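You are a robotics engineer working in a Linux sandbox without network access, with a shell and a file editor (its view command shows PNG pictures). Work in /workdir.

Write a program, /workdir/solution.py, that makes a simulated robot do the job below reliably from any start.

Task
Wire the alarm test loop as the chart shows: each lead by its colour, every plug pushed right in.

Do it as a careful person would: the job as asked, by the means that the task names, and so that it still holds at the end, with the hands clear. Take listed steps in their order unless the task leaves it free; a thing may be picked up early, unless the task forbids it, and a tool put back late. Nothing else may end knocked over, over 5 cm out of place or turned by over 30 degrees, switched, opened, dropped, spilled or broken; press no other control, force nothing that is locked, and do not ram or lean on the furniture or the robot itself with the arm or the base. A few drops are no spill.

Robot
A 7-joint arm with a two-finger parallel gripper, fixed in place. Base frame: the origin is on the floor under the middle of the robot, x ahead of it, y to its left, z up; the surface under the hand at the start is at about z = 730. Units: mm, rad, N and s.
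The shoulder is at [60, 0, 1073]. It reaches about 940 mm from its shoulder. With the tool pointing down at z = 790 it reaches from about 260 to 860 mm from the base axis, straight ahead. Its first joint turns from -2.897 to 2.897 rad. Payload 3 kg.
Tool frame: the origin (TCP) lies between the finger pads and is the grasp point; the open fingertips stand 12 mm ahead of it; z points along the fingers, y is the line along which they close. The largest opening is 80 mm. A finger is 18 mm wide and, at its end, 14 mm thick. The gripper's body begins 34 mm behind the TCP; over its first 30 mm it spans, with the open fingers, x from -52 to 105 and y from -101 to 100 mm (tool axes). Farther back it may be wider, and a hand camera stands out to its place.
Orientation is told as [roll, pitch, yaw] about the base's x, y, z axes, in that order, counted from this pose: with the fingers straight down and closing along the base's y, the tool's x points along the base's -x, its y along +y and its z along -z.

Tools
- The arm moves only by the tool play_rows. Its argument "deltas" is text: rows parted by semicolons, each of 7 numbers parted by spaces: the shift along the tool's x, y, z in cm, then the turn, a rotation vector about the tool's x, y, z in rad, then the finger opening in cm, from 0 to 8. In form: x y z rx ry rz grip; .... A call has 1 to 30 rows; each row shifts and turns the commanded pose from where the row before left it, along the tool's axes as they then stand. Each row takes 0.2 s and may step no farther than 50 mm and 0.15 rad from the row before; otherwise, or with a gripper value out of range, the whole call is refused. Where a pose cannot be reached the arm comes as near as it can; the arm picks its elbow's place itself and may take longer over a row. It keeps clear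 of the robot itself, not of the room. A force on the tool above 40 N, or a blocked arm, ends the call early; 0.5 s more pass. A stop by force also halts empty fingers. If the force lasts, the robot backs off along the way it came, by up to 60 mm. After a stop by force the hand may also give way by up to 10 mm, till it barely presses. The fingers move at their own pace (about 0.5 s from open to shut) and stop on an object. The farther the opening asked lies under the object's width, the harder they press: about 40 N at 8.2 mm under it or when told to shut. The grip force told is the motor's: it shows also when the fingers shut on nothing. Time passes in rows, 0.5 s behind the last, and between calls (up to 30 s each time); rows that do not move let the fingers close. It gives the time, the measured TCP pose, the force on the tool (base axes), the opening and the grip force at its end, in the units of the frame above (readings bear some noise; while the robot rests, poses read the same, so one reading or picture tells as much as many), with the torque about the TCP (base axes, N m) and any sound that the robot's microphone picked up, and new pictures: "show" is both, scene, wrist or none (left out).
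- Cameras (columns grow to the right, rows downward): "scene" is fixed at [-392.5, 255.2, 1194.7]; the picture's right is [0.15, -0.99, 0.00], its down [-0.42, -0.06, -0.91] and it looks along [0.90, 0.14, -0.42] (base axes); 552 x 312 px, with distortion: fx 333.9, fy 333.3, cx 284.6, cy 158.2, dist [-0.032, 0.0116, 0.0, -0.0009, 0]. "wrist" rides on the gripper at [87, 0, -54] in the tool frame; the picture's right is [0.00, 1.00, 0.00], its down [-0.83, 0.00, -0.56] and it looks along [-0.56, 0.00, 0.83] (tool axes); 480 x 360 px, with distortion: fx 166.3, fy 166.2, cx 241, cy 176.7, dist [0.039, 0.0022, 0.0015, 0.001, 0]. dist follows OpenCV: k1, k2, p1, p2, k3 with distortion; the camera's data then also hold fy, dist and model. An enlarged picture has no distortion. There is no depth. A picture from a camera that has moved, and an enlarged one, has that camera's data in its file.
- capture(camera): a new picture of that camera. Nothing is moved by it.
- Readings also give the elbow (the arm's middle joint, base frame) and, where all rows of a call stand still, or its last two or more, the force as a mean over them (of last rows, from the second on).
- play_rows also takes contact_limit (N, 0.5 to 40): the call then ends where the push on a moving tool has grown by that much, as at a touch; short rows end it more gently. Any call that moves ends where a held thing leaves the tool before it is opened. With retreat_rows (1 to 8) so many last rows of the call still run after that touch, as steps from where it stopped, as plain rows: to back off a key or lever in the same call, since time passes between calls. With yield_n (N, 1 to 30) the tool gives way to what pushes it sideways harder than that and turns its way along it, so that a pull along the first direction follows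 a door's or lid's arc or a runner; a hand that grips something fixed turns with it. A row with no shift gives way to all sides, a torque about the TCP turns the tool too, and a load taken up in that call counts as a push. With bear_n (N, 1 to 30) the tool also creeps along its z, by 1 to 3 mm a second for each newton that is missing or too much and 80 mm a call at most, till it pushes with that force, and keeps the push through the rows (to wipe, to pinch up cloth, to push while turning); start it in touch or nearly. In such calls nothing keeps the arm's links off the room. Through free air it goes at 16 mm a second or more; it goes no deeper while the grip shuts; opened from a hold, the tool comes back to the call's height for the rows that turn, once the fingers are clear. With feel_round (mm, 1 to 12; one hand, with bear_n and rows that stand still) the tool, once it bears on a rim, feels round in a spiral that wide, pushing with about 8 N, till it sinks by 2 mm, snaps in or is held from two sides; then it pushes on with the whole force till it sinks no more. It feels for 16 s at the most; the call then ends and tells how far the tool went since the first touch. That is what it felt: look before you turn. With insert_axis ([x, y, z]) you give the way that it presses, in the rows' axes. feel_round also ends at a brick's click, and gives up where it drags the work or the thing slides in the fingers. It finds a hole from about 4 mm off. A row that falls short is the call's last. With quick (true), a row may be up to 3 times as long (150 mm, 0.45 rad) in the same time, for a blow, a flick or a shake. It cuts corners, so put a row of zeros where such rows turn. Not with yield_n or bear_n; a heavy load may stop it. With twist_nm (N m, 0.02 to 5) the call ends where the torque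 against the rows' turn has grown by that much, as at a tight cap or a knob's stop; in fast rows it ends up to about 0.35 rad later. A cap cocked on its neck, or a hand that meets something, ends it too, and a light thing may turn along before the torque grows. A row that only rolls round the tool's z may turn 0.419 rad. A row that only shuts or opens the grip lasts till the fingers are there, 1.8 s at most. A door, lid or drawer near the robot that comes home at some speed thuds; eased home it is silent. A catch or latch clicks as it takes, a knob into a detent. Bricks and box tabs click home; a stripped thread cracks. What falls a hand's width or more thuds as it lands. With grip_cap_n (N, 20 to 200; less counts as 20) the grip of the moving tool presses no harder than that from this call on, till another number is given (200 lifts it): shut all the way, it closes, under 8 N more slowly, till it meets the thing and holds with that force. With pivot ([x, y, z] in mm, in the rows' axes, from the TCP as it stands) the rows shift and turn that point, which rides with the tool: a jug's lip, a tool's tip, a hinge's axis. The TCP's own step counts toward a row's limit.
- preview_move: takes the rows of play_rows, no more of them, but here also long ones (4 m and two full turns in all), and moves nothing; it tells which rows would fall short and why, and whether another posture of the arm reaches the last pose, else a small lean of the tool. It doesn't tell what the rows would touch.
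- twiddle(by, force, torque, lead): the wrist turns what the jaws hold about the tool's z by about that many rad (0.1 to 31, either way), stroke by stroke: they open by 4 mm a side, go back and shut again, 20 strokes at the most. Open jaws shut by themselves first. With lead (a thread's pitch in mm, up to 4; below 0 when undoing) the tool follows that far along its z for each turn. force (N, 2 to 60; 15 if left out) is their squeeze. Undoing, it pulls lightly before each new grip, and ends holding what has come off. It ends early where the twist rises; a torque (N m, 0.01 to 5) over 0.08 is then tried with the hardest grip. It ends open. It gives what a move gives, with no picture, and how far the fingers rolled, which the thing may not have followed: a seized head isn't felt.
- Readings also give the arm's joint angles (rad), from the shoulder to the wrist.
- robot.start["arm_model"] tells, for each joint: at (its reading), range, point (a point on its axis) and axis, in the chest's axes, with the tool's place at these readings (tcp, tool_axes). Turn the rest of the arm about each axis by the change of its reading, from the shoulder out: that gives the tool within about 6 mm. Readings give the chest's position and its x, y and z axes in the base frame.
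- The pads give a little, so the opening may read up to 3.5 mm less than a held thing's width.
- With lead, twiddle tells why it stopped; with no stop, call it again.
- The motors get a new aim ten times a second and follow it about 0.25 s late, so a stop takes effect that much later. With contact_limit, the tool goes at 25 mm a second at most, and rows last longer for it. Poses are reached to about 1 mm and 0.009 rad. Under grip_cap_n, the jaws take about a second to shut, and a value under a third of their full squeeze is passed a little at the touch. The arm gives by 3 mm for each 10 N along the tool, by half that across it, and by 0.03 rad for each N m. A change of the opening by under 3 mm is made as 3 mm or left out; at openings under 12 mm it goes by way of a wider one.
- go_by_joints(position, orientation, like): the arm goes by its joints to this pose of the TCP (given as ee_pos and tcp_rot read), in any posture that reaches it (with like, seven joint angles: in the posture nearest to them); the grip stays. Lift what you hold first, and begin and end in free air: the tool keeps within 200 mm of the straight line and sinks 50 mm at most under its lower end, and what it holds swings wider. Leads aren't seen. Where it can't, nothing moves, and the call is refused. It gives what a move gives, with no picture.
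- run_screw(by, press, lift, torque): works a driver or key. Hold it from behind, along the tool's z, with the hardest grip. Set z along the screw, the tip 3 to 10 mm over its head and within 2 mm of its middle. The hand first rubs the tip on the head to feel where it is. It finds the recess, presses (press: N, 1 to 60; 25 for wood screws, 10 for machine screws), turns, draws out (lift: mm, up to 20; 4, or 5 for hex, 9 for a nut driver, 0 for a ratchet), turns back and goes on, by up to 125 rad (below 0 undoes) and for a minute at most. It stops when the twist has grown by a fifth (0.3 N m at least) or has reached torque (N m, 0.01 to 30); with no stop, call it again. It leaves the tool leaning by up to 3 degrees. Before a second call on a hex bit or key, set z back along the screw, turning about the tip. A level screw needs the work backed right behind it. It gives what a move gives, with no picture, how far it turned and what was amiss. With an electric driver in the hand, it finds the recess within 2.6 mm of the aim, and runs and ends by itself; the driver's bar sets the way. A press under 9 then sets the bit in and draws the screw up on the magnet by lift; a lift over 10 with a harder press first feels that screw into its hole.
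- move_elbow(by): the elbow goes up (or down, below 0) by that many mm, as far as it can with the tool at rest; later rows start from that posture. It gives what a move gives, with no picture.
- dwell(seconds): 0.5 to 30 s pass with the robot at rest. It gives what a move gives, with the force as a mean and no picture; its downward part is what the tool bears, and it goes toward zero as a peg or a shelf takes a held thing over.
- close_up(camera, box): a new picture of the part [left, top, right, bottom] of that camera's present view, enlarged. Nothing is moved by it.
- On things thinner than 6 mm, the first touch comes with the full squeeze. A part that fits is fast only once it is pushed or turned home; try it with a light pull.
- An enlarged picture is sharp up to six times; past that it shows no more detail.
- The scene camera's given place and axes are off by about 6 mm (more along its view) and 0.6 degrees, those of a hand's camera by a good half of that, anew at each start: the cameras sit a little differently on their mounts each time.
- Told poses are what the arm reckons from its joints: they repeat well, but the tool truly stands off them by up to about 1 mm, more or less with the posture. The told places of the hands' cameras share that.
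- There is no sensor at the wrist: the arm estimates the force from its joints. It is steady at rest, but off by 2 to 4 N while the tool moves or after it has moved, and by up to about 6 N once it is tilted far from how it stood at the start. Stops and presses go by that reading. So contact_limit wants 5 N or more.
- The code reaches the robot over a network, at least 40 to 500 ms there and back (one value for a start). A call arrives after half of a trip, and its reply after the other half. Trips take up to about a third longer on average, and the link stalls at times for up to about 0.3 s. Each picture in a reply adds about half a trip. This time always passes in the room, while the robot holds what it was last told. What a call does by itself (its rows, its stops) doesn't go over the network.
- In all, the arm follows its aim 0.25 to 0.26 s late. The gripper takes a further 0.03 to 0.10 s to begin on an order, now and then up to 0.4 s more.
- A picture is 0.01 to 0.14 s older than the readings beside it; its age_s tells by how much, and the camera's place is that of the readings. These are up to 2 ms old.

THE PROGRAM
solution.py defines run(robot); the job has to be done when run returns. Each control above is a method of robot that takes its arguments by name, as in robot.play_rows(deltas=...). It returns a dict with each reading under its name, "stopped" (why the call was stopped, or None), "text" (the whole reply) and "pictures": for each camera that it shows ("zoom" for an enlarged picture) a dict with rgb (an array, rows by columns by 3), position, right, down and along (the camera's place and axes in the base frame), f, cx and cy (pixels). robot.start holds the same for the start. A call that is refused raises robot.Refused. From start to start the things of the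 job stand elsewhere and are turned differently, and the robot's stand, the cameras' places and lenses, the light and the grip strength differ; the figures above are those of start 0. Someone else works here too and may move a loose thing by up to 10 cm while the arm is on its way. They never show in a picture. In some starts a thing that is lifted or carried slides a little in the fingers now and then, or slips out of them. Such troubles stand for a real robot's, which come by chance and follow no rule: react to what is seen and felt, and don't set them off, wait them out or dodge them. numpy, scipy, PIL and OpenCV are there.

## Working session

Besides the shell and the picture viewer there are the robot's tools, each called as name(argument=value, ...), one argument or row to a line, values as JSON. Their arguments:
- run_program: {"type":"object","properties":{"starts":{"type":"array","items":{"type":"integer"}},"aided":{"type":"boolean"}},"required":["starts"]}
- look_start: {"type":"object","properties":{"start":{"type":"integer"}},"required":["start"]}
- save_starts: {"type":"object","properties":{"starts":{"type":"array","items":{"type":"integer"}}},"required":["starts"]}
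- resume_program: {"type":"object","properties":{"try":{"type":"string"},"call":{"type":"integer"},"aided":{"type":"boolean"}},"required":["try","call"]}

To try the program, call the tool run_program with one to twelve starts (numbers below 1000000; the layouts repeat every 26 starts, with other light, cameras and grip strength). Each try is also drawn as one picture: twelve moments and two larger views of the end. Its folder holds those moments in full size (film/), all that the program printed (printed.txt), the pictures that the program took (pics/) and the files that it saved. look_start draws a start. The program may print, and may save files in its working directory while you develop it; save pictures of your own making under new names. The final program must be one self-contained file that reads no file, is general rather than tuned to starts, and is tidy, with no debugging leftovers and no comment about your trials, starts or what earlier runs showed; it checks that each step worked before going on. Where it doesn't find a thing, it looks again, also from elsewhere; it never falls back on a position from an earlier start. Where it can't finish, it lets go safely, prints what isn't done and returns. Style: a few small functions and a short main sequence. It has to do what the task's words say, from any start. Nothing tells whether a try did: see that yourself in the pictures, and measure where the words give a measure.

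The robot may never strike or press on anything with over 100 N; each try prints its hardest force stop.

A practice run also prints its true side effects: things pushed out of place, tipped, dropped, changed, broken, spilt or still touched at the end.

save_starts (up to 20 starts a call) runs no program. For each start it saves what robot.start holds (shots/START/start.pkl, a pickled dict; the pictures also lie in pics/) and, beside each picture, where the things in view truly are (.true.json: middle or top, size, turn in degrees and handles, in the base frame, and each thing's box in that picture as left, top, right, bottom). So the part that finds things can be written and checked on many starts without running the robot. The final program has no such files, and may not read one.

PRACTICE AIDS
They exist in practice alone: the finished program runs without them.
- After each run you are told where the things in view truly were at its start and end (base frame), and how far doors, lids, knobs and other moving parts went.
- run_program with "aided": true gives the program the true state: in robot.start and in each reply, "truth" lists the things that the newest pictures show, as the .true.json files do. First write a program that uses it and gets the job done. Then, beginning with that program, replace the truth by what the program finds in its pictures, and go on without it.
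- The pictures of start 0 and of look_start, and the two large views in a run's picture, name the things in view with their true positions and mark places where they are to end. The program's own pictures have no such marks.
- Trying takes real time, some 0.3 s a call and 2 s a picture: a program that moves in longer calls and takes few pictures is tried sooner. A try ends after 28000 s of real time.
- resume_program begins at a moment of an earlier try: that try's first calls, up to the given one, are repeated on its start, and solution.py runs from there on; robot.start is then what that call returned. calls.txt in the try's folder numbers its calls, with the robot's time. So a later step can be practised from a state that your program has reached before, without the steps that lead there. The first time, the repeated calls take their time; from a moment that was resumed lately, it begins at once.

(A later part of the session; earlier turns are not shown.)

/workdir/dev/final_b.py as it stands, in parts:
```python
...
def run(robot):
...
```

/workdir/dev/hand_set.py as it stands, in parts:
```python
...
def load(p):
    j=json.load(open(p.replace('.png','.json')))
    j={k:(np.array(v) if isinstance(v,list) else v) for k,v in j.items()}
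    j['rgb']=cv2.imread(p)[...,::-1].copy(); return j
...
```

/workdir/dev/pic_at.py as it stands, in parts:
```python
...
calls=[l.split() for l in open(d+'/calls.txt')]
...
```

run_program(
  starts=[3000,3001,3002,3003,3004,3005,3006,3007,3008,3009,3010,3011],
)

```text
start 3000: the program ran to its end; ended at 1707 s after 653 calls; force stops 0; side effects: none; picture: runs/038_start3000/film.png
truly, at the start (base frame, mm): red lead middle [388.0, 432.0, 734.0]; red plug middle [155.0, 448.0, 737.0], turned 93.0 degrees; red plug middle [620.0, 397.0, 737.0], turned 85.0 degrees; yellow lead middle [541.0, 292.0, 733.0]; yellow plug middle [306.0, 283.0, 737.0], turned 92.0 degrees; yellow plug middle [777.0, 303.0, 737.0], turned 92.0 degrees; green lead middle [540.0, 375.0, 733.0]; green plug middle [304.0, 372.0, 737.0], turned 91.0 degrees; green plug middle [776.0, 380.0, 737.0], turned 91.0 degrees; blue lead middle [352.0, 308.0, 733.0]; blue plug middle [117.0, 285.0, 737.0], turned 96.0 degrees; blue plug middle [587.0, 333.0, 737.0], turned 96.0 degrees; orange lead middle [486.0, 427.0, 733.0]; orange plug middle [250.0, 428.0, 737.0], turned 87.0 degrees; orange plug middle [722.0, 431.0, 737.0], turned 90.0 degrees
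truly, at the end (base frame, mm): red lead middle [326.0, 426.0, 741.0]; red plug middle [489.0, 516.0, 761.0], turned 0.0 degrees; red plug middle [165.0, 516.0, 761.0], turned -180.0 degrees; yellow lead middle [286.0, 394.0, 744.0]; yellow plug middle [298.0, 516.0, 761.0], turned 1.0 degrees; yellow plug middle [223.0, 516.0, 761.0], turned -180.0 degrees; green lead middle [464.0, 397.0, 744.0]; green plug middle [356.0, 516.0, 761.0], turned 1.0 degrees; green plug middle [564.0, 516.0, 761.0], turned 178.0 degrees; blue lead middle [652.0, 390.0, 741.0]; blue plug middle [697.0, 516.0, 761.0], turned 0.0 degrees; blue plug middle [622.0, 516.0, 761.0], turned -180.0 degrees; orange lead middle [590.0, 422.0, 749.0]; orange plug middle [755.0, 516.0, 761.0], turned 1.0 degrees; orange plug middle [431.0, 516.0, 761.0], turned -180.0 degrees

start 3001: the program ran to its end; ended at 904 s after 484 calls; force stops 0; side effects: none; picture: runs/038_start3001/film.png
truly, at the start (base frame, mm): red lead middle [370.0, 415.0, 734.0]; red plug middle [137.0, 395.0, 737.0], turned 91.0 degrees; red plug middle [587.0, 492.0, 737.0], turned 125.0 degrees; yellow lead middle [519.0, 295.0, 733.0]; yellow plug middle [284.0, 307.0, 737.0], turned 87.0 degrees; yellow plug middle [755.0, 285.0, 737.0], turned 87.0 degrees; green lead middle [519.0, 352.0, 733.0]; green plug middle [284.0, 372.0, 737.0], turned 85.0 degrees; green plug middle [755.0, 334.0, 737.0], turned 85.0 degrees; blue lead middle [402.0, 321.0, 733.0]; blue plug middle [166.0, 313.0, 737.0], turned 92.0 degrees; blue plug middle [638.0, 331.0, 737.0], turned 92.0 degrees; orange lead middle [509.0, 416.0, 733.0]; orange plug middle [274.0, 430.0, 737.0], turned 86.0 degrees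; orange plug middle [745.0, 398.0, 737.0], turned 87.0 degrees
truly, at the end (base frame, mm): red lead middle [326.0, 424.0, 741.0]; red plug middle [165.0, 516.0, 761.0], turned 0.0 degrees; red plug middle [489.0, 516.0, 761.0], turned -180.0 degrees; yellow lead middle [267.0, 389.0, 742.0]; yellow plug middle [298.0, 516.0, 761.0], turned 0.0 degrees; yellow plug middle [223.0, 516.0, 761.0], turned 180.0 degrees; green lead middle [462.0, 396.0, 743.0]; green plug middle [356.0, 516.0, 761.0], turned 0.0 degrees; green plug middle [564.0, 516.0, 761.0], turned -180.0 degrees; blue lead middle [671.0, 390.0, 742.0]; blue plug middle [697.0, 516.0, 761.0], turned 0.0 degrees; blue plug middle [622.0, 516.0, 761.0], turned 180.0 degrees; orange lead middle [596.0, 427.0, 742.0]; orange plug middle [431.0, 516.0, 761.0], turned 0.0 degrees; orange plug middle [755.0, 516.0, 761.0], turned -180.0 degrees

start 3002: the program ran to its end; ended at 1440 s after 678 calls; force stops 0; side effects: none; picture: runs/038_start3002/film.png
truly, at the start (base frame, mm): red lead middle [354.0, 399.0, 734.0]; red plug middle [590.0, 410.0, 737.0], turned 93.0 degrees; yellow lead middle [518.0, 348.0, 735.0]; yellow plug middle [318.0, 464.0, 737.0], turned 61.0 degrees; yellow plug middle [731.0, 335.0, 737.0], turned 116.0 degrees; green lead middle [546.0, 489.0, 733.0]; green plug middle [311.0, 485.0, 737.0], turned 88.0 degrees; green plug middle [782.0, 500.0, 737.0], turned 92.0 degrees; blue lead middle [360.0, 305.0, 733.0]; blue plug middle [593.0, 339.0, 737.0], turned 103.0 degrees; orange lead middle [459.0, 421.0, 733.0]; orange plug middle [228.0, 374.0, 737.0], turned 99.0 degrees; orange plug middle [690.0, 472.0, 737.0], turned 102.0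 degrees
truly, at the end (base frame, mm): red lead middle [326.0, 426.0, 741.0]; red plug middle [165.0, 516.0, 761.0], turned 0.0 degrees; red plug middle [489.0, 516.0, 761.0], turned -180.0 degrees; yellow lead middle [272.0, 390.0, 746.0]; yellow plug middle [298.0, 516.0, 761.0], turned -179.0 degrees; yellow plug middle [223.0, 516.0, 761.0], turned 0.0 degrees; green lead middle [460.0, 395.0, 744.0]; green plug middle [564.0, 516.0, 761.0], turned 1.0 degrees; green plug middle [356.0, 516.0, 761.0], turned -180.0 degrees; blue lead middle [651.0, 391.0, 740.0]; blue plug middle [697.0, 516.0, 761.0], turned 0.0 degrees; blue plug middle [622.0, 516.0, 761.0], turned -180.0 degrees; orange lead middle [596.0, 424.0, 745.0]; orange plug middle [755.0, 516.0, 761.0], turned 0.0 degrees; orange plug middle [431.0, 516.0, 761.0], turned -180.0 degrees

start 3003: the program ran to its end; ended at 1013 s after 542 calls; force stops 0; side effects: none; picture: runs/038_start3003/film.png
truly, at the start (base frame, mm): red lead middle [380.0, 436.0, 733.0]; red plug middle [145.0, 455.0, 737.0], turned 85.0 degrees; red plug middle [615.0, 416.0, 737.0], turned 85.0 degrees; yellow lead middle [553.0, 298.0, 733.0]; yellow plug middle [318.0, 281.0, 737.0], turned 99.0 degrees; yellow plug middle [789.0, 302.0, 737.0], turned 91.0 degrees; green lead middle [503.0, 490.0, 733.0]; green plug middle [267.0, 491.0, 737.0], turned 90.0 degrees; green plug middle [739.0, 491.0, 737.0], turned 90.0 degrees; blue lead middle [468.0, 311.0, 733.0]; blue plug middle [233.0, 296.0, 737.0], turned 97.0 degrees; blue plug middle [704.0, 327.0, 737.0], turned 94.0 degrees; orange lead middle [510.0, 410.0, 733.0]; orange plug middle [276.0, 436.0, 737.0], turned 84.0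 degrees; orange plug middle [745.0, 386.0, 737.0], turned 84.0 degrees; alarm cover middle [-15.0, 540.0, 752.0], turned 0.0 degrees
truly, at the end (base frame, mm): red lead middle [327.0, 422.0, 747.0]; red plug middle [489.0, 516.0, 761.0], turned 0.0 degrees; red plug middle [165.0, 516.0, 761.0], turned 180.0 degrees; yellow lead middle [266.0, 390.0, 741.0]; yellow plug middle [298.0, 516.0, 761.0], turned 0.0 degrees; yellow plug middle [223.0, 516.0, 761.0], turned 180.0 degrees; green lead middle [457.0, 398.0, 744.0]; green plug middle [564.0, 516.0, 761.0], turned -179.0 degrees; green plug middle [356.0, 516.0, 761.0], turned -16.0 degrees; blue lead middle [639.0, 448.0, 741.0]; blue plug middle [622.0, 516.0, 761.0], turned -1.0 degrees; blue plug middle [697.0, 516.0, 761.0], turned -180.0 degrees; orange lead middle [595.0, 425.0, 747.0]; orange plug middle [431.0, 516.0, 761.0], turned 0.0 degrees; orange plug middle [755.0, 516.0, 761.0], turned -180.0 degrees

start 3004: the program ran to its end; ended at 895 s after 499 calls; force stops 0; side effects: none; picture: runs/038_start3004/film.png
truly, at the start (base frame, mm): red lead middle [356.0, 452.0, 733.0]; red plug middle [122.0, 418.0, 737.0], turned 98.0 degrees; red plug middle [588.0, 486.0, 737.0], turned 91.0 degrees; yellow lead middle [483.0, 289.0, 733.0]; yellow plug middle [247.0, 280.0, 737.0], turned 93.0 degrees; yellow plug middle [718.0, 301.0, 737.0], turned 93.0 degrees; green lead middle [500.0, 373.0, 733.0]; green plug middle [264.0, 367.0, 737.0], turned 92.0 degrees; green plug middle [736.0, 381.0, 737.0], turned 92.0 degrees; blue lead middle [394.0, 308.0, 733.0]; blue plug middle [158.0, 296.0, 737.0], turned 93.0 degrees; blue plug middle [629.0, 321.0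, 737.0], turned 93.0 degrees; orange lead middle [447.0, 460.0, 734.0]; orange plug middle [220.0, 467.0, 737.0], turned 106.0 degrees; orange plug middle [667.0, 473.0, 737.0], turned 117.0 degrees; yellow dust cap middle [35.0, 370.0, 744.0], turned 0.0 degrees
truly, at the end (base frame, mm): red lead middle [325.0, 425.0, 742.0]; red plug middle [165.0, 516.0, 761.0], turned 0.0 degrees; red plug middle [489.0, 516.0, 761.0], turned -180.0 degrees; yellow lead middle [259.0, 389.0, 742.0]; yellow plug middle [298.0, 516.0, 761.0], turned 0.0 degrees; yellow plug middle [223.0, 516.0, 761.0], turned 180.0 degrees; green lead middle [459.0, 397.0, 745.0]; green plug middle [356.0, 516.0, 761.0], turned -180.0 degrees; green plug middle [564.0, 516.0, 761.0], turned 0.0 degrees; blue lead middle [611.0, 456.0, 741.0]; blue plug middle [697.0, 516.0, 761.0], turned 0.0 degrees; blue plug middle [622.0, 516.0, 761.0], turned -180.0 degrees; orange lead middle [596.0, 426.0, 741.0]; orange plug middle [431.0, 516.0, 761.0], turned 0.0 degrees; orange plug middle [755.0, 516.0, 761.0], turned -179.0 degrees

start 3005: the program ran to its end; ended at 1050 s after 519 calls; force stops 0; side effects: none; picture: runs/038_start3005/film.png
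truly, at the start (base frame, mm): red lead middle [519.0, 493.0, 733.0]; red plug middle [284.0, 500.0, 737.0], turned 88.0 degrees; red plug middle [755.0, 486.0, 737.0], turned 88.0 degrees; yellow lead middle [450.0, 291.0, 733.0]; yellow plug middle [214.0, 298.0, 737.0], turned 88.0 degrees; yellow plug middle [686.0, 285.0, 737.0], turned 88.0 degrees; green lead middle [524.0, 342.0, 733.0]; green plug middle [288.0, 352.0, 737.0], turned 88.0 degrees; green plug middle [760.0, 333.0, 737.0], turned 88.0 degrees; blue lead middle [389.0, 433.0, 733.0]; blue plug middle [157.0, 429.0, 737.0], turned 82.0 degrees; blue plug middle [621.0, 472.0, 737.0], turned 92.0 degrees; orange lead middle [522.0, 389.0, 734.0]; orange plug middle [312.0, 474.0, 737.0], turned 59.0 degrees; orange plug middle [742.0, 418.0, 737.0], turned 113.0 degrees; yellow dust cap middle [35.0, 370.0, 744.0], turned 0.0 degrees
truly, at the end (base frame, mm): red lead middle [326.0, 428.0, 744.0]; red plug middle [489.0, 516.0, 761.0], turned -179.0 degrees; red plug middle [165.0, 516.0, 761.0], turned 0.0 degrees; yellow lead middle [288.0, 395.0, 743.0]; yellow plug middle [298.0, 516.0, 761.0], turned 0.0 degrees; yellow plug middle [223.0, 516.0, 761.0], turned 180.0 degrees; green lead middle [460.0, 396.0, 746.0]; green plug middle [356.0, 516.0, 761.0], turned 180.0 degrees; green plug middle [564.0, 516.0, 761.0], turned 0.0 degrees; blue lead middle [620.0, 403.0, 749.0]; blue plug middle [697.0, 516.0, 761.0], turned -180.0 degrees; blue plug middle [622.0, 516.0, 761.0], turned 0.0 degrees; orange lead middle [593.0, 424.0, 743.0]; orange plug middle [431.0, 516.0, 761.0], turned 0.0 degrees; orange plug middle [755.0, 516.0, 761.0], turned -180.0 degrees

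start 3006: the program ran to its end; ended at 915 s after 494 calls; force stops 0; side effects: none; picture: runs/038_start3006/film.png
truly, at the start (base frame, mm): red lead middle [325.0, 418.0, 734.0]; red plug middle [91.0, 417.0, 737.0], turned 88.0 degrees; red plug middle [552.0, 467.0, 737.0], turned 113.0 degrees; yellow lead middle [452.0, 280.0, 733.0]; yellow plug middle [216.0, 287.0, 737.0], turned 88.0 degrees; yellow plug middle [688.0, 274.0, 737.0], turned 88.0 degrees; green lead middle [464.0, 431.0, 734.0]; green plug middle [241.0, 496.0, 737.0], turned 83.0 degrees; green plug middle [691.0, 398.0, 737.0], turned 93.0 degrees; blue lead middle [377.0, 360.0, 733.0]; blue plug middle [141.0, 372.0, 737.0], turned 87.0 degrees; blue plug middle [613.0, 350.0, 737.0], turned 87.0 degrees; orange lead middle [427.0, 437.0, 733.0]; orange plug middle [194.0, 456.0, 737.0], turned 90.0 degrees; orange plug middle [660.0, 449.0, 737.0], turned 95.0 degrees; yellow dust cap middle [-15.0, 370.0, 744.0], turned 0.0 degrees
truly, at the end (base frame, mm): red lead middle [276.0, 423.0, 743.0]; red plug middle [115.0, 516.0, 761.0], turned 0.0 degrees; red plug middle [439.0, 516.0, 761.0], turned -180.0 degrees; yellow lead middle [233.0, 391.0, 743.0]; yellow plug middle [248.0, 516.0, 761.0], turned 0.0 degrees; yellow plug middle [173.0, 516.0, 761.0], turned 180.0 degrees; green lead middle [419.0, 403.0, 762.0]; green plug middle [306.0, 516.0, 761.0], turned 0.0 degrees; green plug middle [514.0, 516.0, 761.0], turned -180.0 degrees; blue lead middle [554.0, 419.0, 753.0]; blue plug middle [572.0, 516.0, 761.0], turned 0.0 degrees; blue plug middle [647.0, 516.0, 761.0], turned -180.0 degrees; orange lead middle [545.0, 428.0, 744.0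]; orange plug middle [705.0, 516.0, 761.0], turned -180.0 degrees; orange plug middle [381.0, 516.0, 761.0], turned 0.0 degrees

start 3007: the program ran to its end; ended at 987 s after 534 calls; force stops 0; side effects: none; picture: runs/038_start3007/film.png
truly, at the start (base frame, mm): red lead middle [280.0, 467.0, 733.0]; red plug middle [47.0, 480.0, 737.0], turned 92.0 degrees; red plug middle [511.0, 469.0, 737.0], turned 103.0 degrees; yellow lead middle [307.0, 286.0, 733.0]; yellow plug middle [71.0, 286.0, 737.0], turned 90.0 degrees; yellow plug middle [543.0, 288.0, 737.0], turned 90.0 degrees; green lead middle [357.0, 390.0, 733.0]; green plug middle [121.0, 387.0, 737.0], turned 91.0 degrees; green plug middle [593.0, 394.0, 737.0], turned 91.0 degrees; blue lead middle [399.0, 351.0, 733.0]; blue plug middle [163.0, 347.0, 737.0], turned 91.0 degrees; blue plug middle [635.0, 357.0, 737.0], turned 91.0 degrees; orange lead middle [356.0, 472.0, 734.0]; orange plug middle [125.0, 432.0, 737.0], turned 91.0 degrees; orange plug middle [587.0, 506.0, 737.0], turned 88.0 degrees
truly, at the end (base frame, mm): red lead middle [227.0, 425.0, 742.0]; red plug middle [389.0, 516.0, 761.0], turned 0.0 degrees; red plug middle [65.0, 516.0, 761.0], turned 180.0 degrees; yellow lead middle [187.0, 395.0, 742.0]; yellow plug middle [123.0, 516.0, 761.0], turned 0.0 degrees; yellow plug middle [198.0, 516.0, 761.0], turned 180.0 degrees; green lead middle [364.0, 397.0, 742.0]; green plug middle [256.0, 516.0, 761.0], turned 0.0 degrees; green plug middle [464.0, 516.0, 761.0], turned 180.0 degrees; blue lead middle [572.0, 389.0, 742.0]; blue plug middle [522.0, 516.0, 761.0], turned 0.0 degrees; blue plug middle [597.0, 516.0, 761.0], turned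 -180.0 degrees; orange lead middle [495.0, 429.0, 744.0]; orange plug middle [655.0, 516.0, 761.0], turned 180.0 degrees; orange plug middle [331.0, 516.0, 761.0], turned 0.0 degrees

start 3008: the program ran to its end; ended at 1122 s after 550 calls; force stops 0; side effects: none; picture: runs/038_start3008/film.png
truly, at the start (base frame, mm): red lead middle [391.0, 493.0, 733.0]; red plug middle [627.0, 505.0, 737.0], turned 93.0 degrees; yellow lead middle [474.0, 299.0, 733.0]; yellow plug middle [709.0, 282.0, 737.0], turned 87.0 degrees; green lead middle [379.0, 345.0, 733.0]; green plug middle [611.0, 382.0, 737.0], turned 89.0 degrees; blue lead middle [316.0, 342.0, 733.0]; blue plug middle [550.0, 318.0, 737.0], turned 83.0 degrees; orange lead middle [488.0, 452.0, 733.0]; orange plug middle [723.0, 430.0, 737.0], turned 84.0 degrees
truly, at the end (base frame, mm): red lead middle [275.0, 428.0, 741.0]; red plug middle [439.0, 516.0, 761.0], turned 0.0 degrees; red plug middle [115.0, 516.0, 761.0], turned -179.0 degrees; yellow lead middle [221.0, 389.0, 742.0]; yellow plug middle [248.0, 516.0, 761.0], turned 0.0 degrees; yellow plug middle [173.0, 516.0, 761.0], turned 180.0 degrees; green lead middle [415.0, 395.0, 744.0]; green plug middle [514.0, 516.0, 761.0], turned 0.0 degrees; green plug middle [306.0, 516.0, 761.0], turned 180.0 degrees; blue lead middle [622.0, 389.0, 742.0]; blue plug middle [572.0, 516.0, 761.0], turned 0.0 degrees; blue plug middle [647.0, 516.0, 761.0], turned 180.0 degrees; orange lead middle [546.0, 425.0, 742.0]; orange plug middle [381.0, 516.0, 761.0], turned 0.0 degrees; orange plug middle [705.0, 516.0, 761.0], turned -180.0 degrees

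start 3009: the program ran to its end; ended at 1264 s after 639 calls; force stops 0; side effects: none; picture: runs/038_start3009/film.png
truly, at the start (base frame, mm): red lead middle [371.0, 477.0, 733.0]; red plug middle [139.0, 496.0, 737.0], turned 94.0 degrees; red plug middle [603.0, 466.0, 737.0], turned 96.0 degrees; yellow lead middle [467.0, 304.0, 733.0]; yellow plug middle [231.0, 294.0, 737.0], turned 93.0 degrees; yellow plug middle [703.0, 316.0, 737.0], turned 93.0 degrees; green lead middle [453.0, 381.0, 733.0]; green plug middle [217.0, 384.0, 737.0], turned 89.0 degrees; green plug middle [689.0, 379.0, 737.0], turned 89.0 degrees; blue lead middle [349.0, 331.0, 733.0]; blue plug middle [113.0, 339.0, 737.0], turned 88.0 degrees; blue plug middle [585.0, 325.0, 737.0], turned 88.0 degrees; orange lead middle [461.0, 464.0, 734.0]; orange plug middle [231.0, 473.0, 737.0], turned 70.0 degrees; orange plug middle [692.0, 505.0, 737.0], turned 95.0 degrees
truly, at the end (base frame, mm): red lead middle [284.0, 420.0, 754.0]; red plug middle [439.0, 516.0, 761.0], turned 180.0 degrees; red plug middle [115.0, 516.0, 761.0], turned 3.0 degrees; yellow lead middle [237.0, 395.0, 743.0]; yellow plug middle [248.0, 516.0, 761.0], turned 0.0 degrees; yellow plug middle [173.0, 516.0, 761.0], turned 180.0 degrees; green lead middle [411.0, 395.0, 746.0]; green plug middle [306.0, 516.0, 761.0], turned -180.0 degrees; green plug middle [514.0, 516.0, 761.0], turned 0.0 degrees; blue lead middle [546.0, 431.0, 746.0]; blue plug middle [647.0, 516.0, 761.0], turned 0.0 degrees; blue plug middle [572.0, 516.0, 761.0], turned 180.0 degrees; orange lead middle [543.0, 426.0, 745.0]; orange plug middle [705.0, 516.0, 761.0], turned 180.0 degrees;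 orange plug middle [381.0, 516.0, 761.0], turned 0.0 degrees

start 3010: the program ran to its end; ended at 935 s after 493 calls; force stops 0; side effects: none; picture: runs/038_start3010/film.png
truly, at the start (base frame, mm): red lead middle [358.0, 445.0, 733.0]; red plug middle [123.0, 430.0, 737.0], turned 94.0 degrees; red plug middle [594.0, 459.0, 737.0], turned 94.0 degrees; yellow lead middle [470.0, 295.0, 733.0]; yellow plug middle [234.0, 298.0, 737.0], turned 90.0 degrees; yellow plug middle [706.0, 295.0, 737.0], turned 90.0 degrees; green lead middle [542.0, 372.0, 734.0]; green plug middle [309.0, 356.0, 737.0], turned 100.0 degrees; green plug middle [776.0, 362.0, 737.0], turned 90.0 degrees; blue lead middle [434.0, 365.0, 733.0]; blue plug middle [209.0, 376.0, 737.0], turned 107.0 degrees; blue plug middle [660.0, 345.0, 737.0], turned 100.0 degrees; orange lead middle [443.0, 491.0, 733.0]; orange plug middle [208.0, 503.0, 737.0], turned 87.0 degrees; orange plug middle [679.0, 481.0, 737.0], turned 87.0 degrees; yellow dust cap middle [35.0, 370.0, 744.0], turned 0.0 degrees
truly, at the end (base frame, mm): red lead middle [327.0, 426.0, 743.0]; red plug middle [165.0, 516.0, 761.0], turned 0.0 degrees; red plug middle [489.0, 516.0, 761.0], turned -180.0 degrees; yellow lead middle [277.0, 391.0, 742.0]; yellow plug middle [223.0, 516.0, 761.0], turned 0.0 degrees; yellow plug middle [298.0, 516.0, 761.0], turned -180.0 degrees; green lead middle [460.0, 397.0, 745.0]; green plug middle [356.0, 516.0, 761.0], turned 0.0 degrees; green plug middle [564.0, 516.0, 761.0], turned 1.0 degrees; blue lead middle [671.0, 389.0, 744.0]; blue plug middle [622.0, 516.0, 761.0], turned 0.0 degrees; blue plug middle [697.0, 516.0, 761.0],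 turned -180.0 degrees; orange lead middle [598.0, 428.0, 743.0]; orange plug middle [431.0, 516.0, 761.0], turned -180.0 degrees; orange plug middle [755.0, 516.0, 761.0], turned 0.0 degrees

start 3011: the program ran to its end; ended at 1166 s after 594 calls; force stops 0; side effects: none; picture: runs/038_start3011/film.png
truly, at the start (base frame, mm): red lead middle [409.0, 400.0, 733.0]; red plug middle [642.0, 427.0, 737.0], turned 106.0 degrees; yellow lead middle [425.0, 284.0, 733.0]; yellow plug middle [661.0, 287.0, 737.0], turned 91.0 degrees; green lead middle [507.0, 428.0, 733.0]; green plug middle [278.0, 485.0, 737.0], turned 76.0 degrees; green plug middle [737.0, 374.0, 737.0], turned 77.0 degrees; blue lead middle [398.0, 329.0, 733.0]; blue plug middle [634.0, 325.0, 737.0], turned 89.0 degrees; orange lead middle [396.0, 498.0, 733.0]; orange plug middle [632.0, 502.0, 737.0], turned 91.0 degrees
truly, at the end (base frame, mm): red lead middle [326.0, 425.0, 742.0]; red plug middle [165.0, 516.0, 761.0], turned 0.0 degrees; red plug middle [489.0, 516.0, 761.0], turned -180.0 degrees; yellow lead middle [274.0, 391.0, 743.0]; yellow plug middle [223.0, 516.0, 761.0], turned 0.0 degrees; yellow plug middle [298.0, 516.0, 761.0], turned -180.0 degrees; green lead middle [468.0, 397.0, 743.0]; green plug middle [564.0, 516.0, 761.0], turned 0.0 degrees; green plug middle [356.0, 516.0, 761.0], turned 180.0 degrees; blue lead middle [652.0, 389.0, 742.0]; blue plug middle [622.0, 516.0, 761.0], turned 0.0 degrees; blue plug middle [697.0, 516.0, 761.0], turned -180.0 degrees; orange lead middle [594.0, 425.0, 741.0]; orange plug middle [755.0, 516.0, 761.0], turned 0.0 degrees; orange plug middle [431.0, 516.0, 761.0], turned 180.0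 degrees
```

```bash
cd /workdir; for d in runs/038_*; do echo "$d printed=$(wc -c < $d/printed.txt) thud=$(grep -ci thud $d/calls.txt) snap=$(grep -ci snap $d/calls.txt) left=$(grep -ciE 'left the|slip' $d/calls.txt)"; done; ls runs/038_start3003 runs/038_start3003/film; head -20 runs/038_start3003/calls.txt | cut -c1-260
```

```text
runs/038_start3000 printed=0 thud=0 snap=0 left=0
runs/038_start3001 printed=0 thud=0 snap=0 left=0
runs/038_start3002 printed=0 thud=0 snap=0 left=0
runs/038_start3003 printed=0 thud=0 snap=0 left=0
runs/038_start3004 printed=0 thud=0 snap=0 left=0
runs/038_start3005 printed=0 thud=0 snap=0 left=0
runs/038_start3006 printed=0 thud=0 snap=0 left=0
runs/038_start3007 printed=0 thud=0 snap=0 left=0
runs/038_start3008 printed=0 thud=0 snap=0 left=0
runs/038_start3009 printed=0 thud=0 snap=0 left=0
runs/038_start3010 printed=0 thud=0 snap=0 left=0
runs/038_start3011 printed=0 thud=0 snap=0 left=0
runs/038_start3003:
calls.txt
film
film.png
pics
printed.txt
solution.py

runs/038_start3003/film:
00_0s.png
01_38s.png
02_66s.png
03_106s.png
04_173s.png
05_217s.png
06_313s.png
07_395s.png
08_562s.png
09_784s.png
10_869s.png
11_1013s.png
1 0.1 s capture
2 3.6 s go_by_joints
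3 3.9 s capture
4 6.3 s go_by_joints
5 7.4 s play_rows
6 7.7 s capture
7 10.4 s play_rows
8 10.6 s capture
9 12.5 s play_rows
10 12.6 s capture
11 15.5 s play_rows
12 15.6 s capture
13 18.3 s play_rows
14 18.5 s capture
15 20.6 s play_rows
16 20.7 s capture
17 22.4 s play_rows
18 25.1 s go_by_joints
19 25.2 s close_up
20 28.4 s go_by_joints
```

View /workdir/runs/038_start3003/film.png

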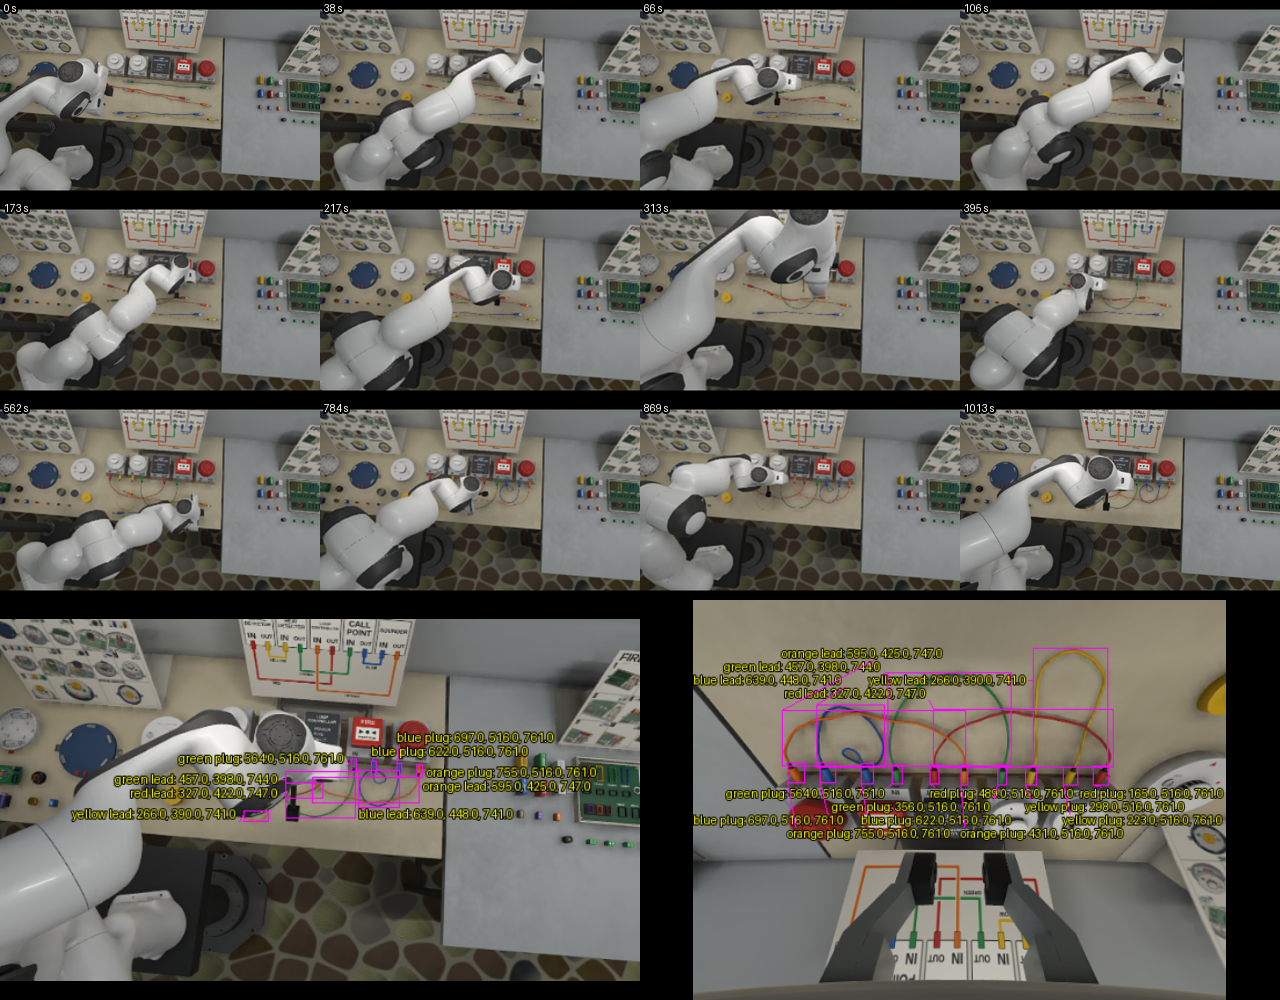

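```bash
cd /workdir; ls runs/038_start3000/pics | head -20; ls runs/038_start3000/pics | wc -l; cat dev/pic_at.py; cat dev/mont.py; python3 - <<'E'
import glob,re
for d in sorted(glob.glob('runs/038_*')):
    L=[l.split() for l in open(d+'/calls.txt')]
    t=[float(l[1]) for l in L]
    gaps=[(round(b-a),L[i+1][3],b) for i,(a,b) in enumerate(zip(t,t[1:])) if b-a>18]
    print(d[-4:],sum(l[3]=='close_up' for l in L),gaps, {len(l) for l in L})
E
cat runs/038_start3000/pics/$(ls runs/038_start3000/pics | grep json | sed -n 12p)
```

```text
000_scene.json
000_scene.png
000_wrist.json
000_wrist.png
001_wrist.json
001_wrist.png
003_wrist.json
003_wrist.png
007_wrist.json
007_wrist.png
009_wrist.json
009_wrist.png
012_wrist.json
012_wrist.png
015_wrist.json
015_wrist.png
017_wrist.json
017_wrist.png
020_wrist.json
020_wrist.png
194
import sys,glob,json,re
# usage: run t0 t1 -> picture files taken between
d='runs/'+sys.argv[1]; t0,t1=map(float,sys.argv[2:4])
calls=[l.split() for l in open(d+'/calls.txt')]
pics=sorted(glob.glob(d+'/pics/*.png'),key=lambda p:int(p.split('/')[-1].split('_')[0]))
shots=[c for c in calls if c[3] in('capture','close_up')]
pics=[p for p in pics if not p.split('/')[-1].startswith('000')]
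assert len(shots)==len(pics),(len(shots),len(pics))
print(' '.join(p for c,p in zip(shots,pics) if t0<=float(c[1])<=t1))
import sys, cv2, numpy as np
out=sys.argv[1]; n=int(sys.argv[2]); sc=float(sys.argv[3])
L=[]
for f in sys.argv[4:]:
    im=cv2.imread(f)
    if im is None: print('missing',f); continue
    im=cv2.resize(im,None,fx=sc,fy=sc,interpolation=cv2.INTER_CUBIC if sc>1 else cv2.INTER_AREA)
    cv2.putText(im,'/'.join(f.split('/')[-3:]).replace('runs/','').replace('pics/','').replace('.png',''),(3,12),0,0.42,(0,255,255),1); L.append(im)
H=max(i.shape[0] for i in L); W=max(i.shape[1] for i in L)
L=[np.pad(i,((0,H-i.shape[0]),(0,W-i.shape[1]),(0,0))) for i in L]
L+= [np.zeros_like(L[0])]*((-len(L))%n)
cv2.imwrite(out,np.vstack([np.hstack(L[i:i+n]) for i in range(0,len(L),n)]))
3000 87 [(19, 'play_rows', 230.1), (18, 'play_rows', 385.7), (20, 'play_rows', 548.5), (18, 'play_rows', 826.0), (19, 'play_rows', 872.4), (19, 'play_rows', 997.0), (22, 'play_rows', 1203.9)] {4}
3001 57 [(19, 'play_rows', 193.9), (18, 'play_rows', 334.6), (19, 'play_rows', 472.9)] {4}
3002 89 [(18, 'play_rows', 73.1), (19, 'play_rows', 442.8), (18, 'play_rows', 949.5)] {4}
3003 66 [(20, 'play_rows', 313.2), (18, 'play_rows', 585.4), (18, 'play_rows', 723.3)] {4}
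3004 60 [(18, 'play_rows', 353.4), (18, 'play_rows', 622.9)] {4}
3005 63 [(18, 'play_rows', 249.4), (18, 'play_rows', 393.1), (19, 'play_rows', 733.9)] {4}
3006 60 [(19, 'play_rows', 364.4)] {4}
3007 67 [(18, 'play_rows', 718.7)] {4}
3008 71 [(18, 'play_rows', 219.4), (19, 'play_rows', 358.6), (20, 'play_rows', 520.2)] {4}
3009 79 [(19, 'play_rows', 264.4), (19, 'play_rows', 420.7), (18, 'play_rows', 864.3)] {4}
3010 60 [(19, 'play_rows', 505.5)] {4}
3011 81 [] {4}
{"position": [665.5, 347.8, 996.8], "right": [-1.0, -0.0012, -0.0013], "down": [-0.0016, 0.9126, 0.4088], "along": [0.0006, 0.4088, -0.9126], "f": 273.0, "cx": 242.0, "cy": 279.3, "age_s": 0.044}
```

```bash
cd /workdir; cat > dev/surveys.py <<'E'
import sys,glob,json,cv2,numpy as np
# usage: run -> mosaic of the surveys (middle view of each) of a run without logs
d='runs/'+sys.argv[1]
calls=[l.split() for l in open(d+'/calls.txt')]
pics=sorted(glob.glob(d+'/pics/*.png'),key=lambda p:int(p.split('/')[-1].split('_')[0]))
pics=[p for p in pics if not p.split('/')[-1].startswith('000')]
shots=[c for c in calls if c[3] in('capture','close_up')]
seq=[]
for c,p in zip(shots,pics):
    j=json.load(open(p[:-3]+'json'))
    kind='S' if abs(j['f']/166-1.6)<0.15 and j['position'][2]>960 and j['along'][2]<-0.85 else 'A' if j['f']/166>4.25 else 'H' if j['f']/166>3.7 else '.'
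    seq.append((kind,float(c[1]),p,j))
print(''.join(s[0] for s in seq).replace('SSS','|'))
S=[s for s in seq if s[0]=='S']
tiles=[]
for i in range(0,len(S)-2,3):
    s=S[i+1]; im=cv2.imread(s[2])[::-1,::-1][:290].copy()
    cv2.putText(im,'%d: %ds'%(i//3,s[1]),(3,280),0,0.6,(0,0,255),2); tiles.append(cv2.resize(im,None,fx=.8,fy=.8,interpolation=cv2.INTER_AREA))
tiles+=[np.zeros_like(tiles[0])]*((-len(tiles))%4)
cv2.imwrite('dev/m.png',np.vstack([np.hstack(tiles[i:i+4]) for i in range(0,len(tiles),4)]))
E
for s in 3001 3002 3003 3004 3005 3006 3007 3008 3009 3010 3011 3000; do echo -n "$s "; python3 dev/surveys.py 038_start$s; done
```

```text
3001 .........|AH|AH|AH|AH|AH|AH|AH|AH|AH|AH||
3002 .........|AH||AH||AHHH|AH|AH|A|A|A|A||AH|AH|AH|AH|AH|AH||
3003 .........|||AH||AH|AH|AH|AH|AH|AH|AH|AH|AH||
3004 .........||AH|AH|AH|AH|AH|AH|AH|AH|AH|AH||
3005 .........||AH|AH|AH|AH|AH|AH||AH|AH|AH|AH||
3006 .........|AH|AH||AH|AH|AH|AH|AH|AH|AH|AH||
3007 .........||AH|AH||A|AH|AH|AH|AH|AH|AH|AH|AH||
3008 .........|||A|AH|AH|AH|A|AH|AH|AH|AH|AH|AH|AH||
3009 .........||AH|AH||A|AH|AH|AH|H|H|AH|AH|AH|AH|H|AH||
3010 .........||AH|AH|AH|AH|AH|AH|AH|AH|AH|AH||
3011 .........||||A|AH|AH|AH|AH|AH|AH|A|AH|AH|A||AH|AH||
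3000 .........|AH|AH|AH|AH|AH|AH|AH|AH||A|AH|AH|A|AH|A|AH|AH||
```

View /workdir/dev/m.png

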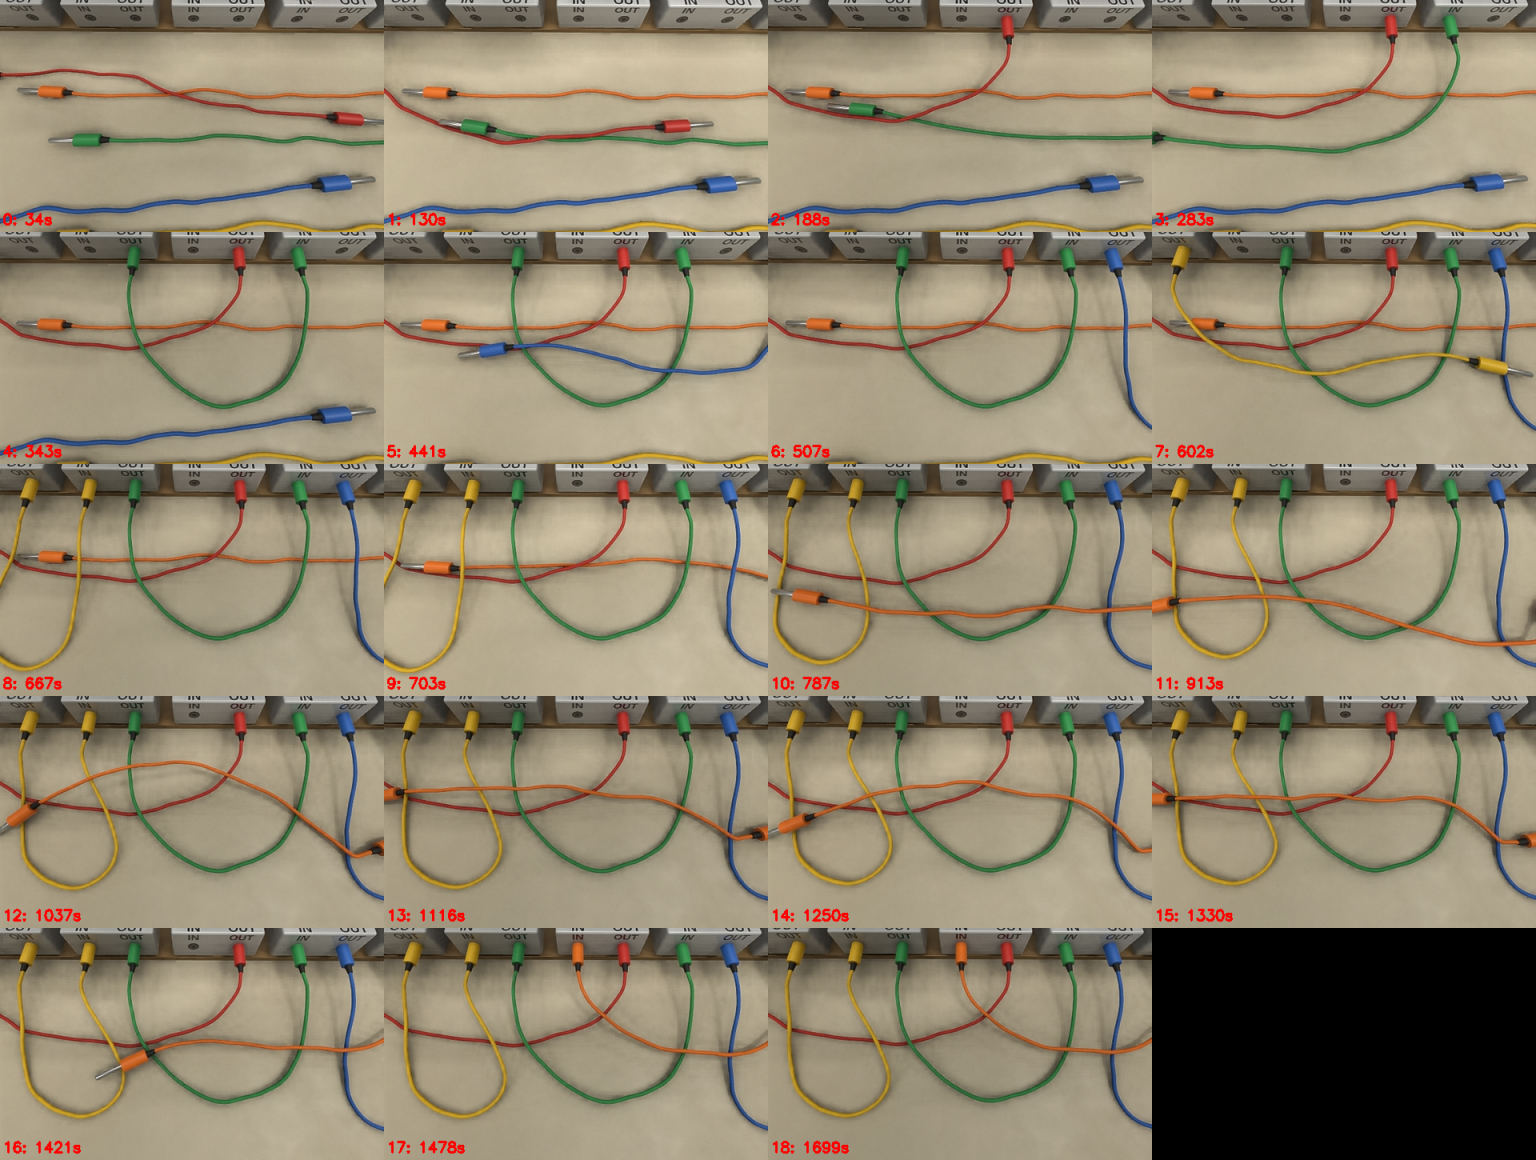

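```bash
cd /workdir; python3 - <<'E'
import glob,json,subprocess
def seq(run):
    d='runs/'+run
    calls=[l.split() for l in open(d+'/calls.txt')]
    pics=sorted(glob.glob(d+'/pics/*.png'),key=lambda p:int(p.split('/')[-1].split('_')[0]))
    pics=[p for p in pics if not p.split('/')[-1].startswith('000')]
    shots=[c for c in calls if c[3] in('capture','close_up')]
    return [(float(c[1]),p,json.load(open(p[:-3]+'json'))) for c,p in zip(shots,pics)]
fs=[]
for t,p,j in seq('038_start3000'):
    if 780<t<1420 and j['f']>600: print(t,p,j['f'],j['position'],j['along']); fs.append(p)
subprocess.run(['python3','dev/mont.py','dev/m.png','4','0.8']+fs)
E
```

```text
798.0 runs/038_start3000/pics/370_zoom.png 745.9 [603.4, 385.4, 812.0] [0.8552, -0.095, -0.5096]
849.6 runs/038_start3000/pics/380_zoom.png 669.3 [750.6, 327.5, 780.7] [0.1207, 0.8599, -0.4961]
923.0 runs/038_start3000/pics/402_zoom.png 745.9 [586.9, 291.8, 821.2] [0.5391, 0.6048, -0.5861]
974.0 runs/038_start3000/pics/412_zoom.png 669.3 [747.5, 330.3, 790.3] [0.1775, 0.8121, -0.5558]
1048.7 runs/038_start3000/pics/433_zoom.png 746.6 [558.2, 344.3, 851.1] [0.5473, 0.1302, -0.8268]
1127.2 runs/038_start3000/pics/457_zoom.png 745.9 [539.8, 361.1, 812.3] [0.8462, 0.1455, -0.5127]
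1178.1 runs/038_start3000/pics/467_zoom.png 669.3 [751.0, 328.4, 780.0] [0.1204, 0.8608, -0.4946]
1262.0 runs/038_start3000/pics/489_zoom.png 746.6 [583.0, 348.0, 851.5] [0.5515, 0.1132, -0.8266]
1340.9 runs/038_start3000/pics/512_zoom.png 746.6 [540.2, 357.9, 821.3] [0.805, 0.1054, -0.5838]
1392.0 runs/038_start3000/pics/522_zoom.png 669.3 [747.5, 330.7, 790.5] [0.1801, 0.8124, -0.5547]
```

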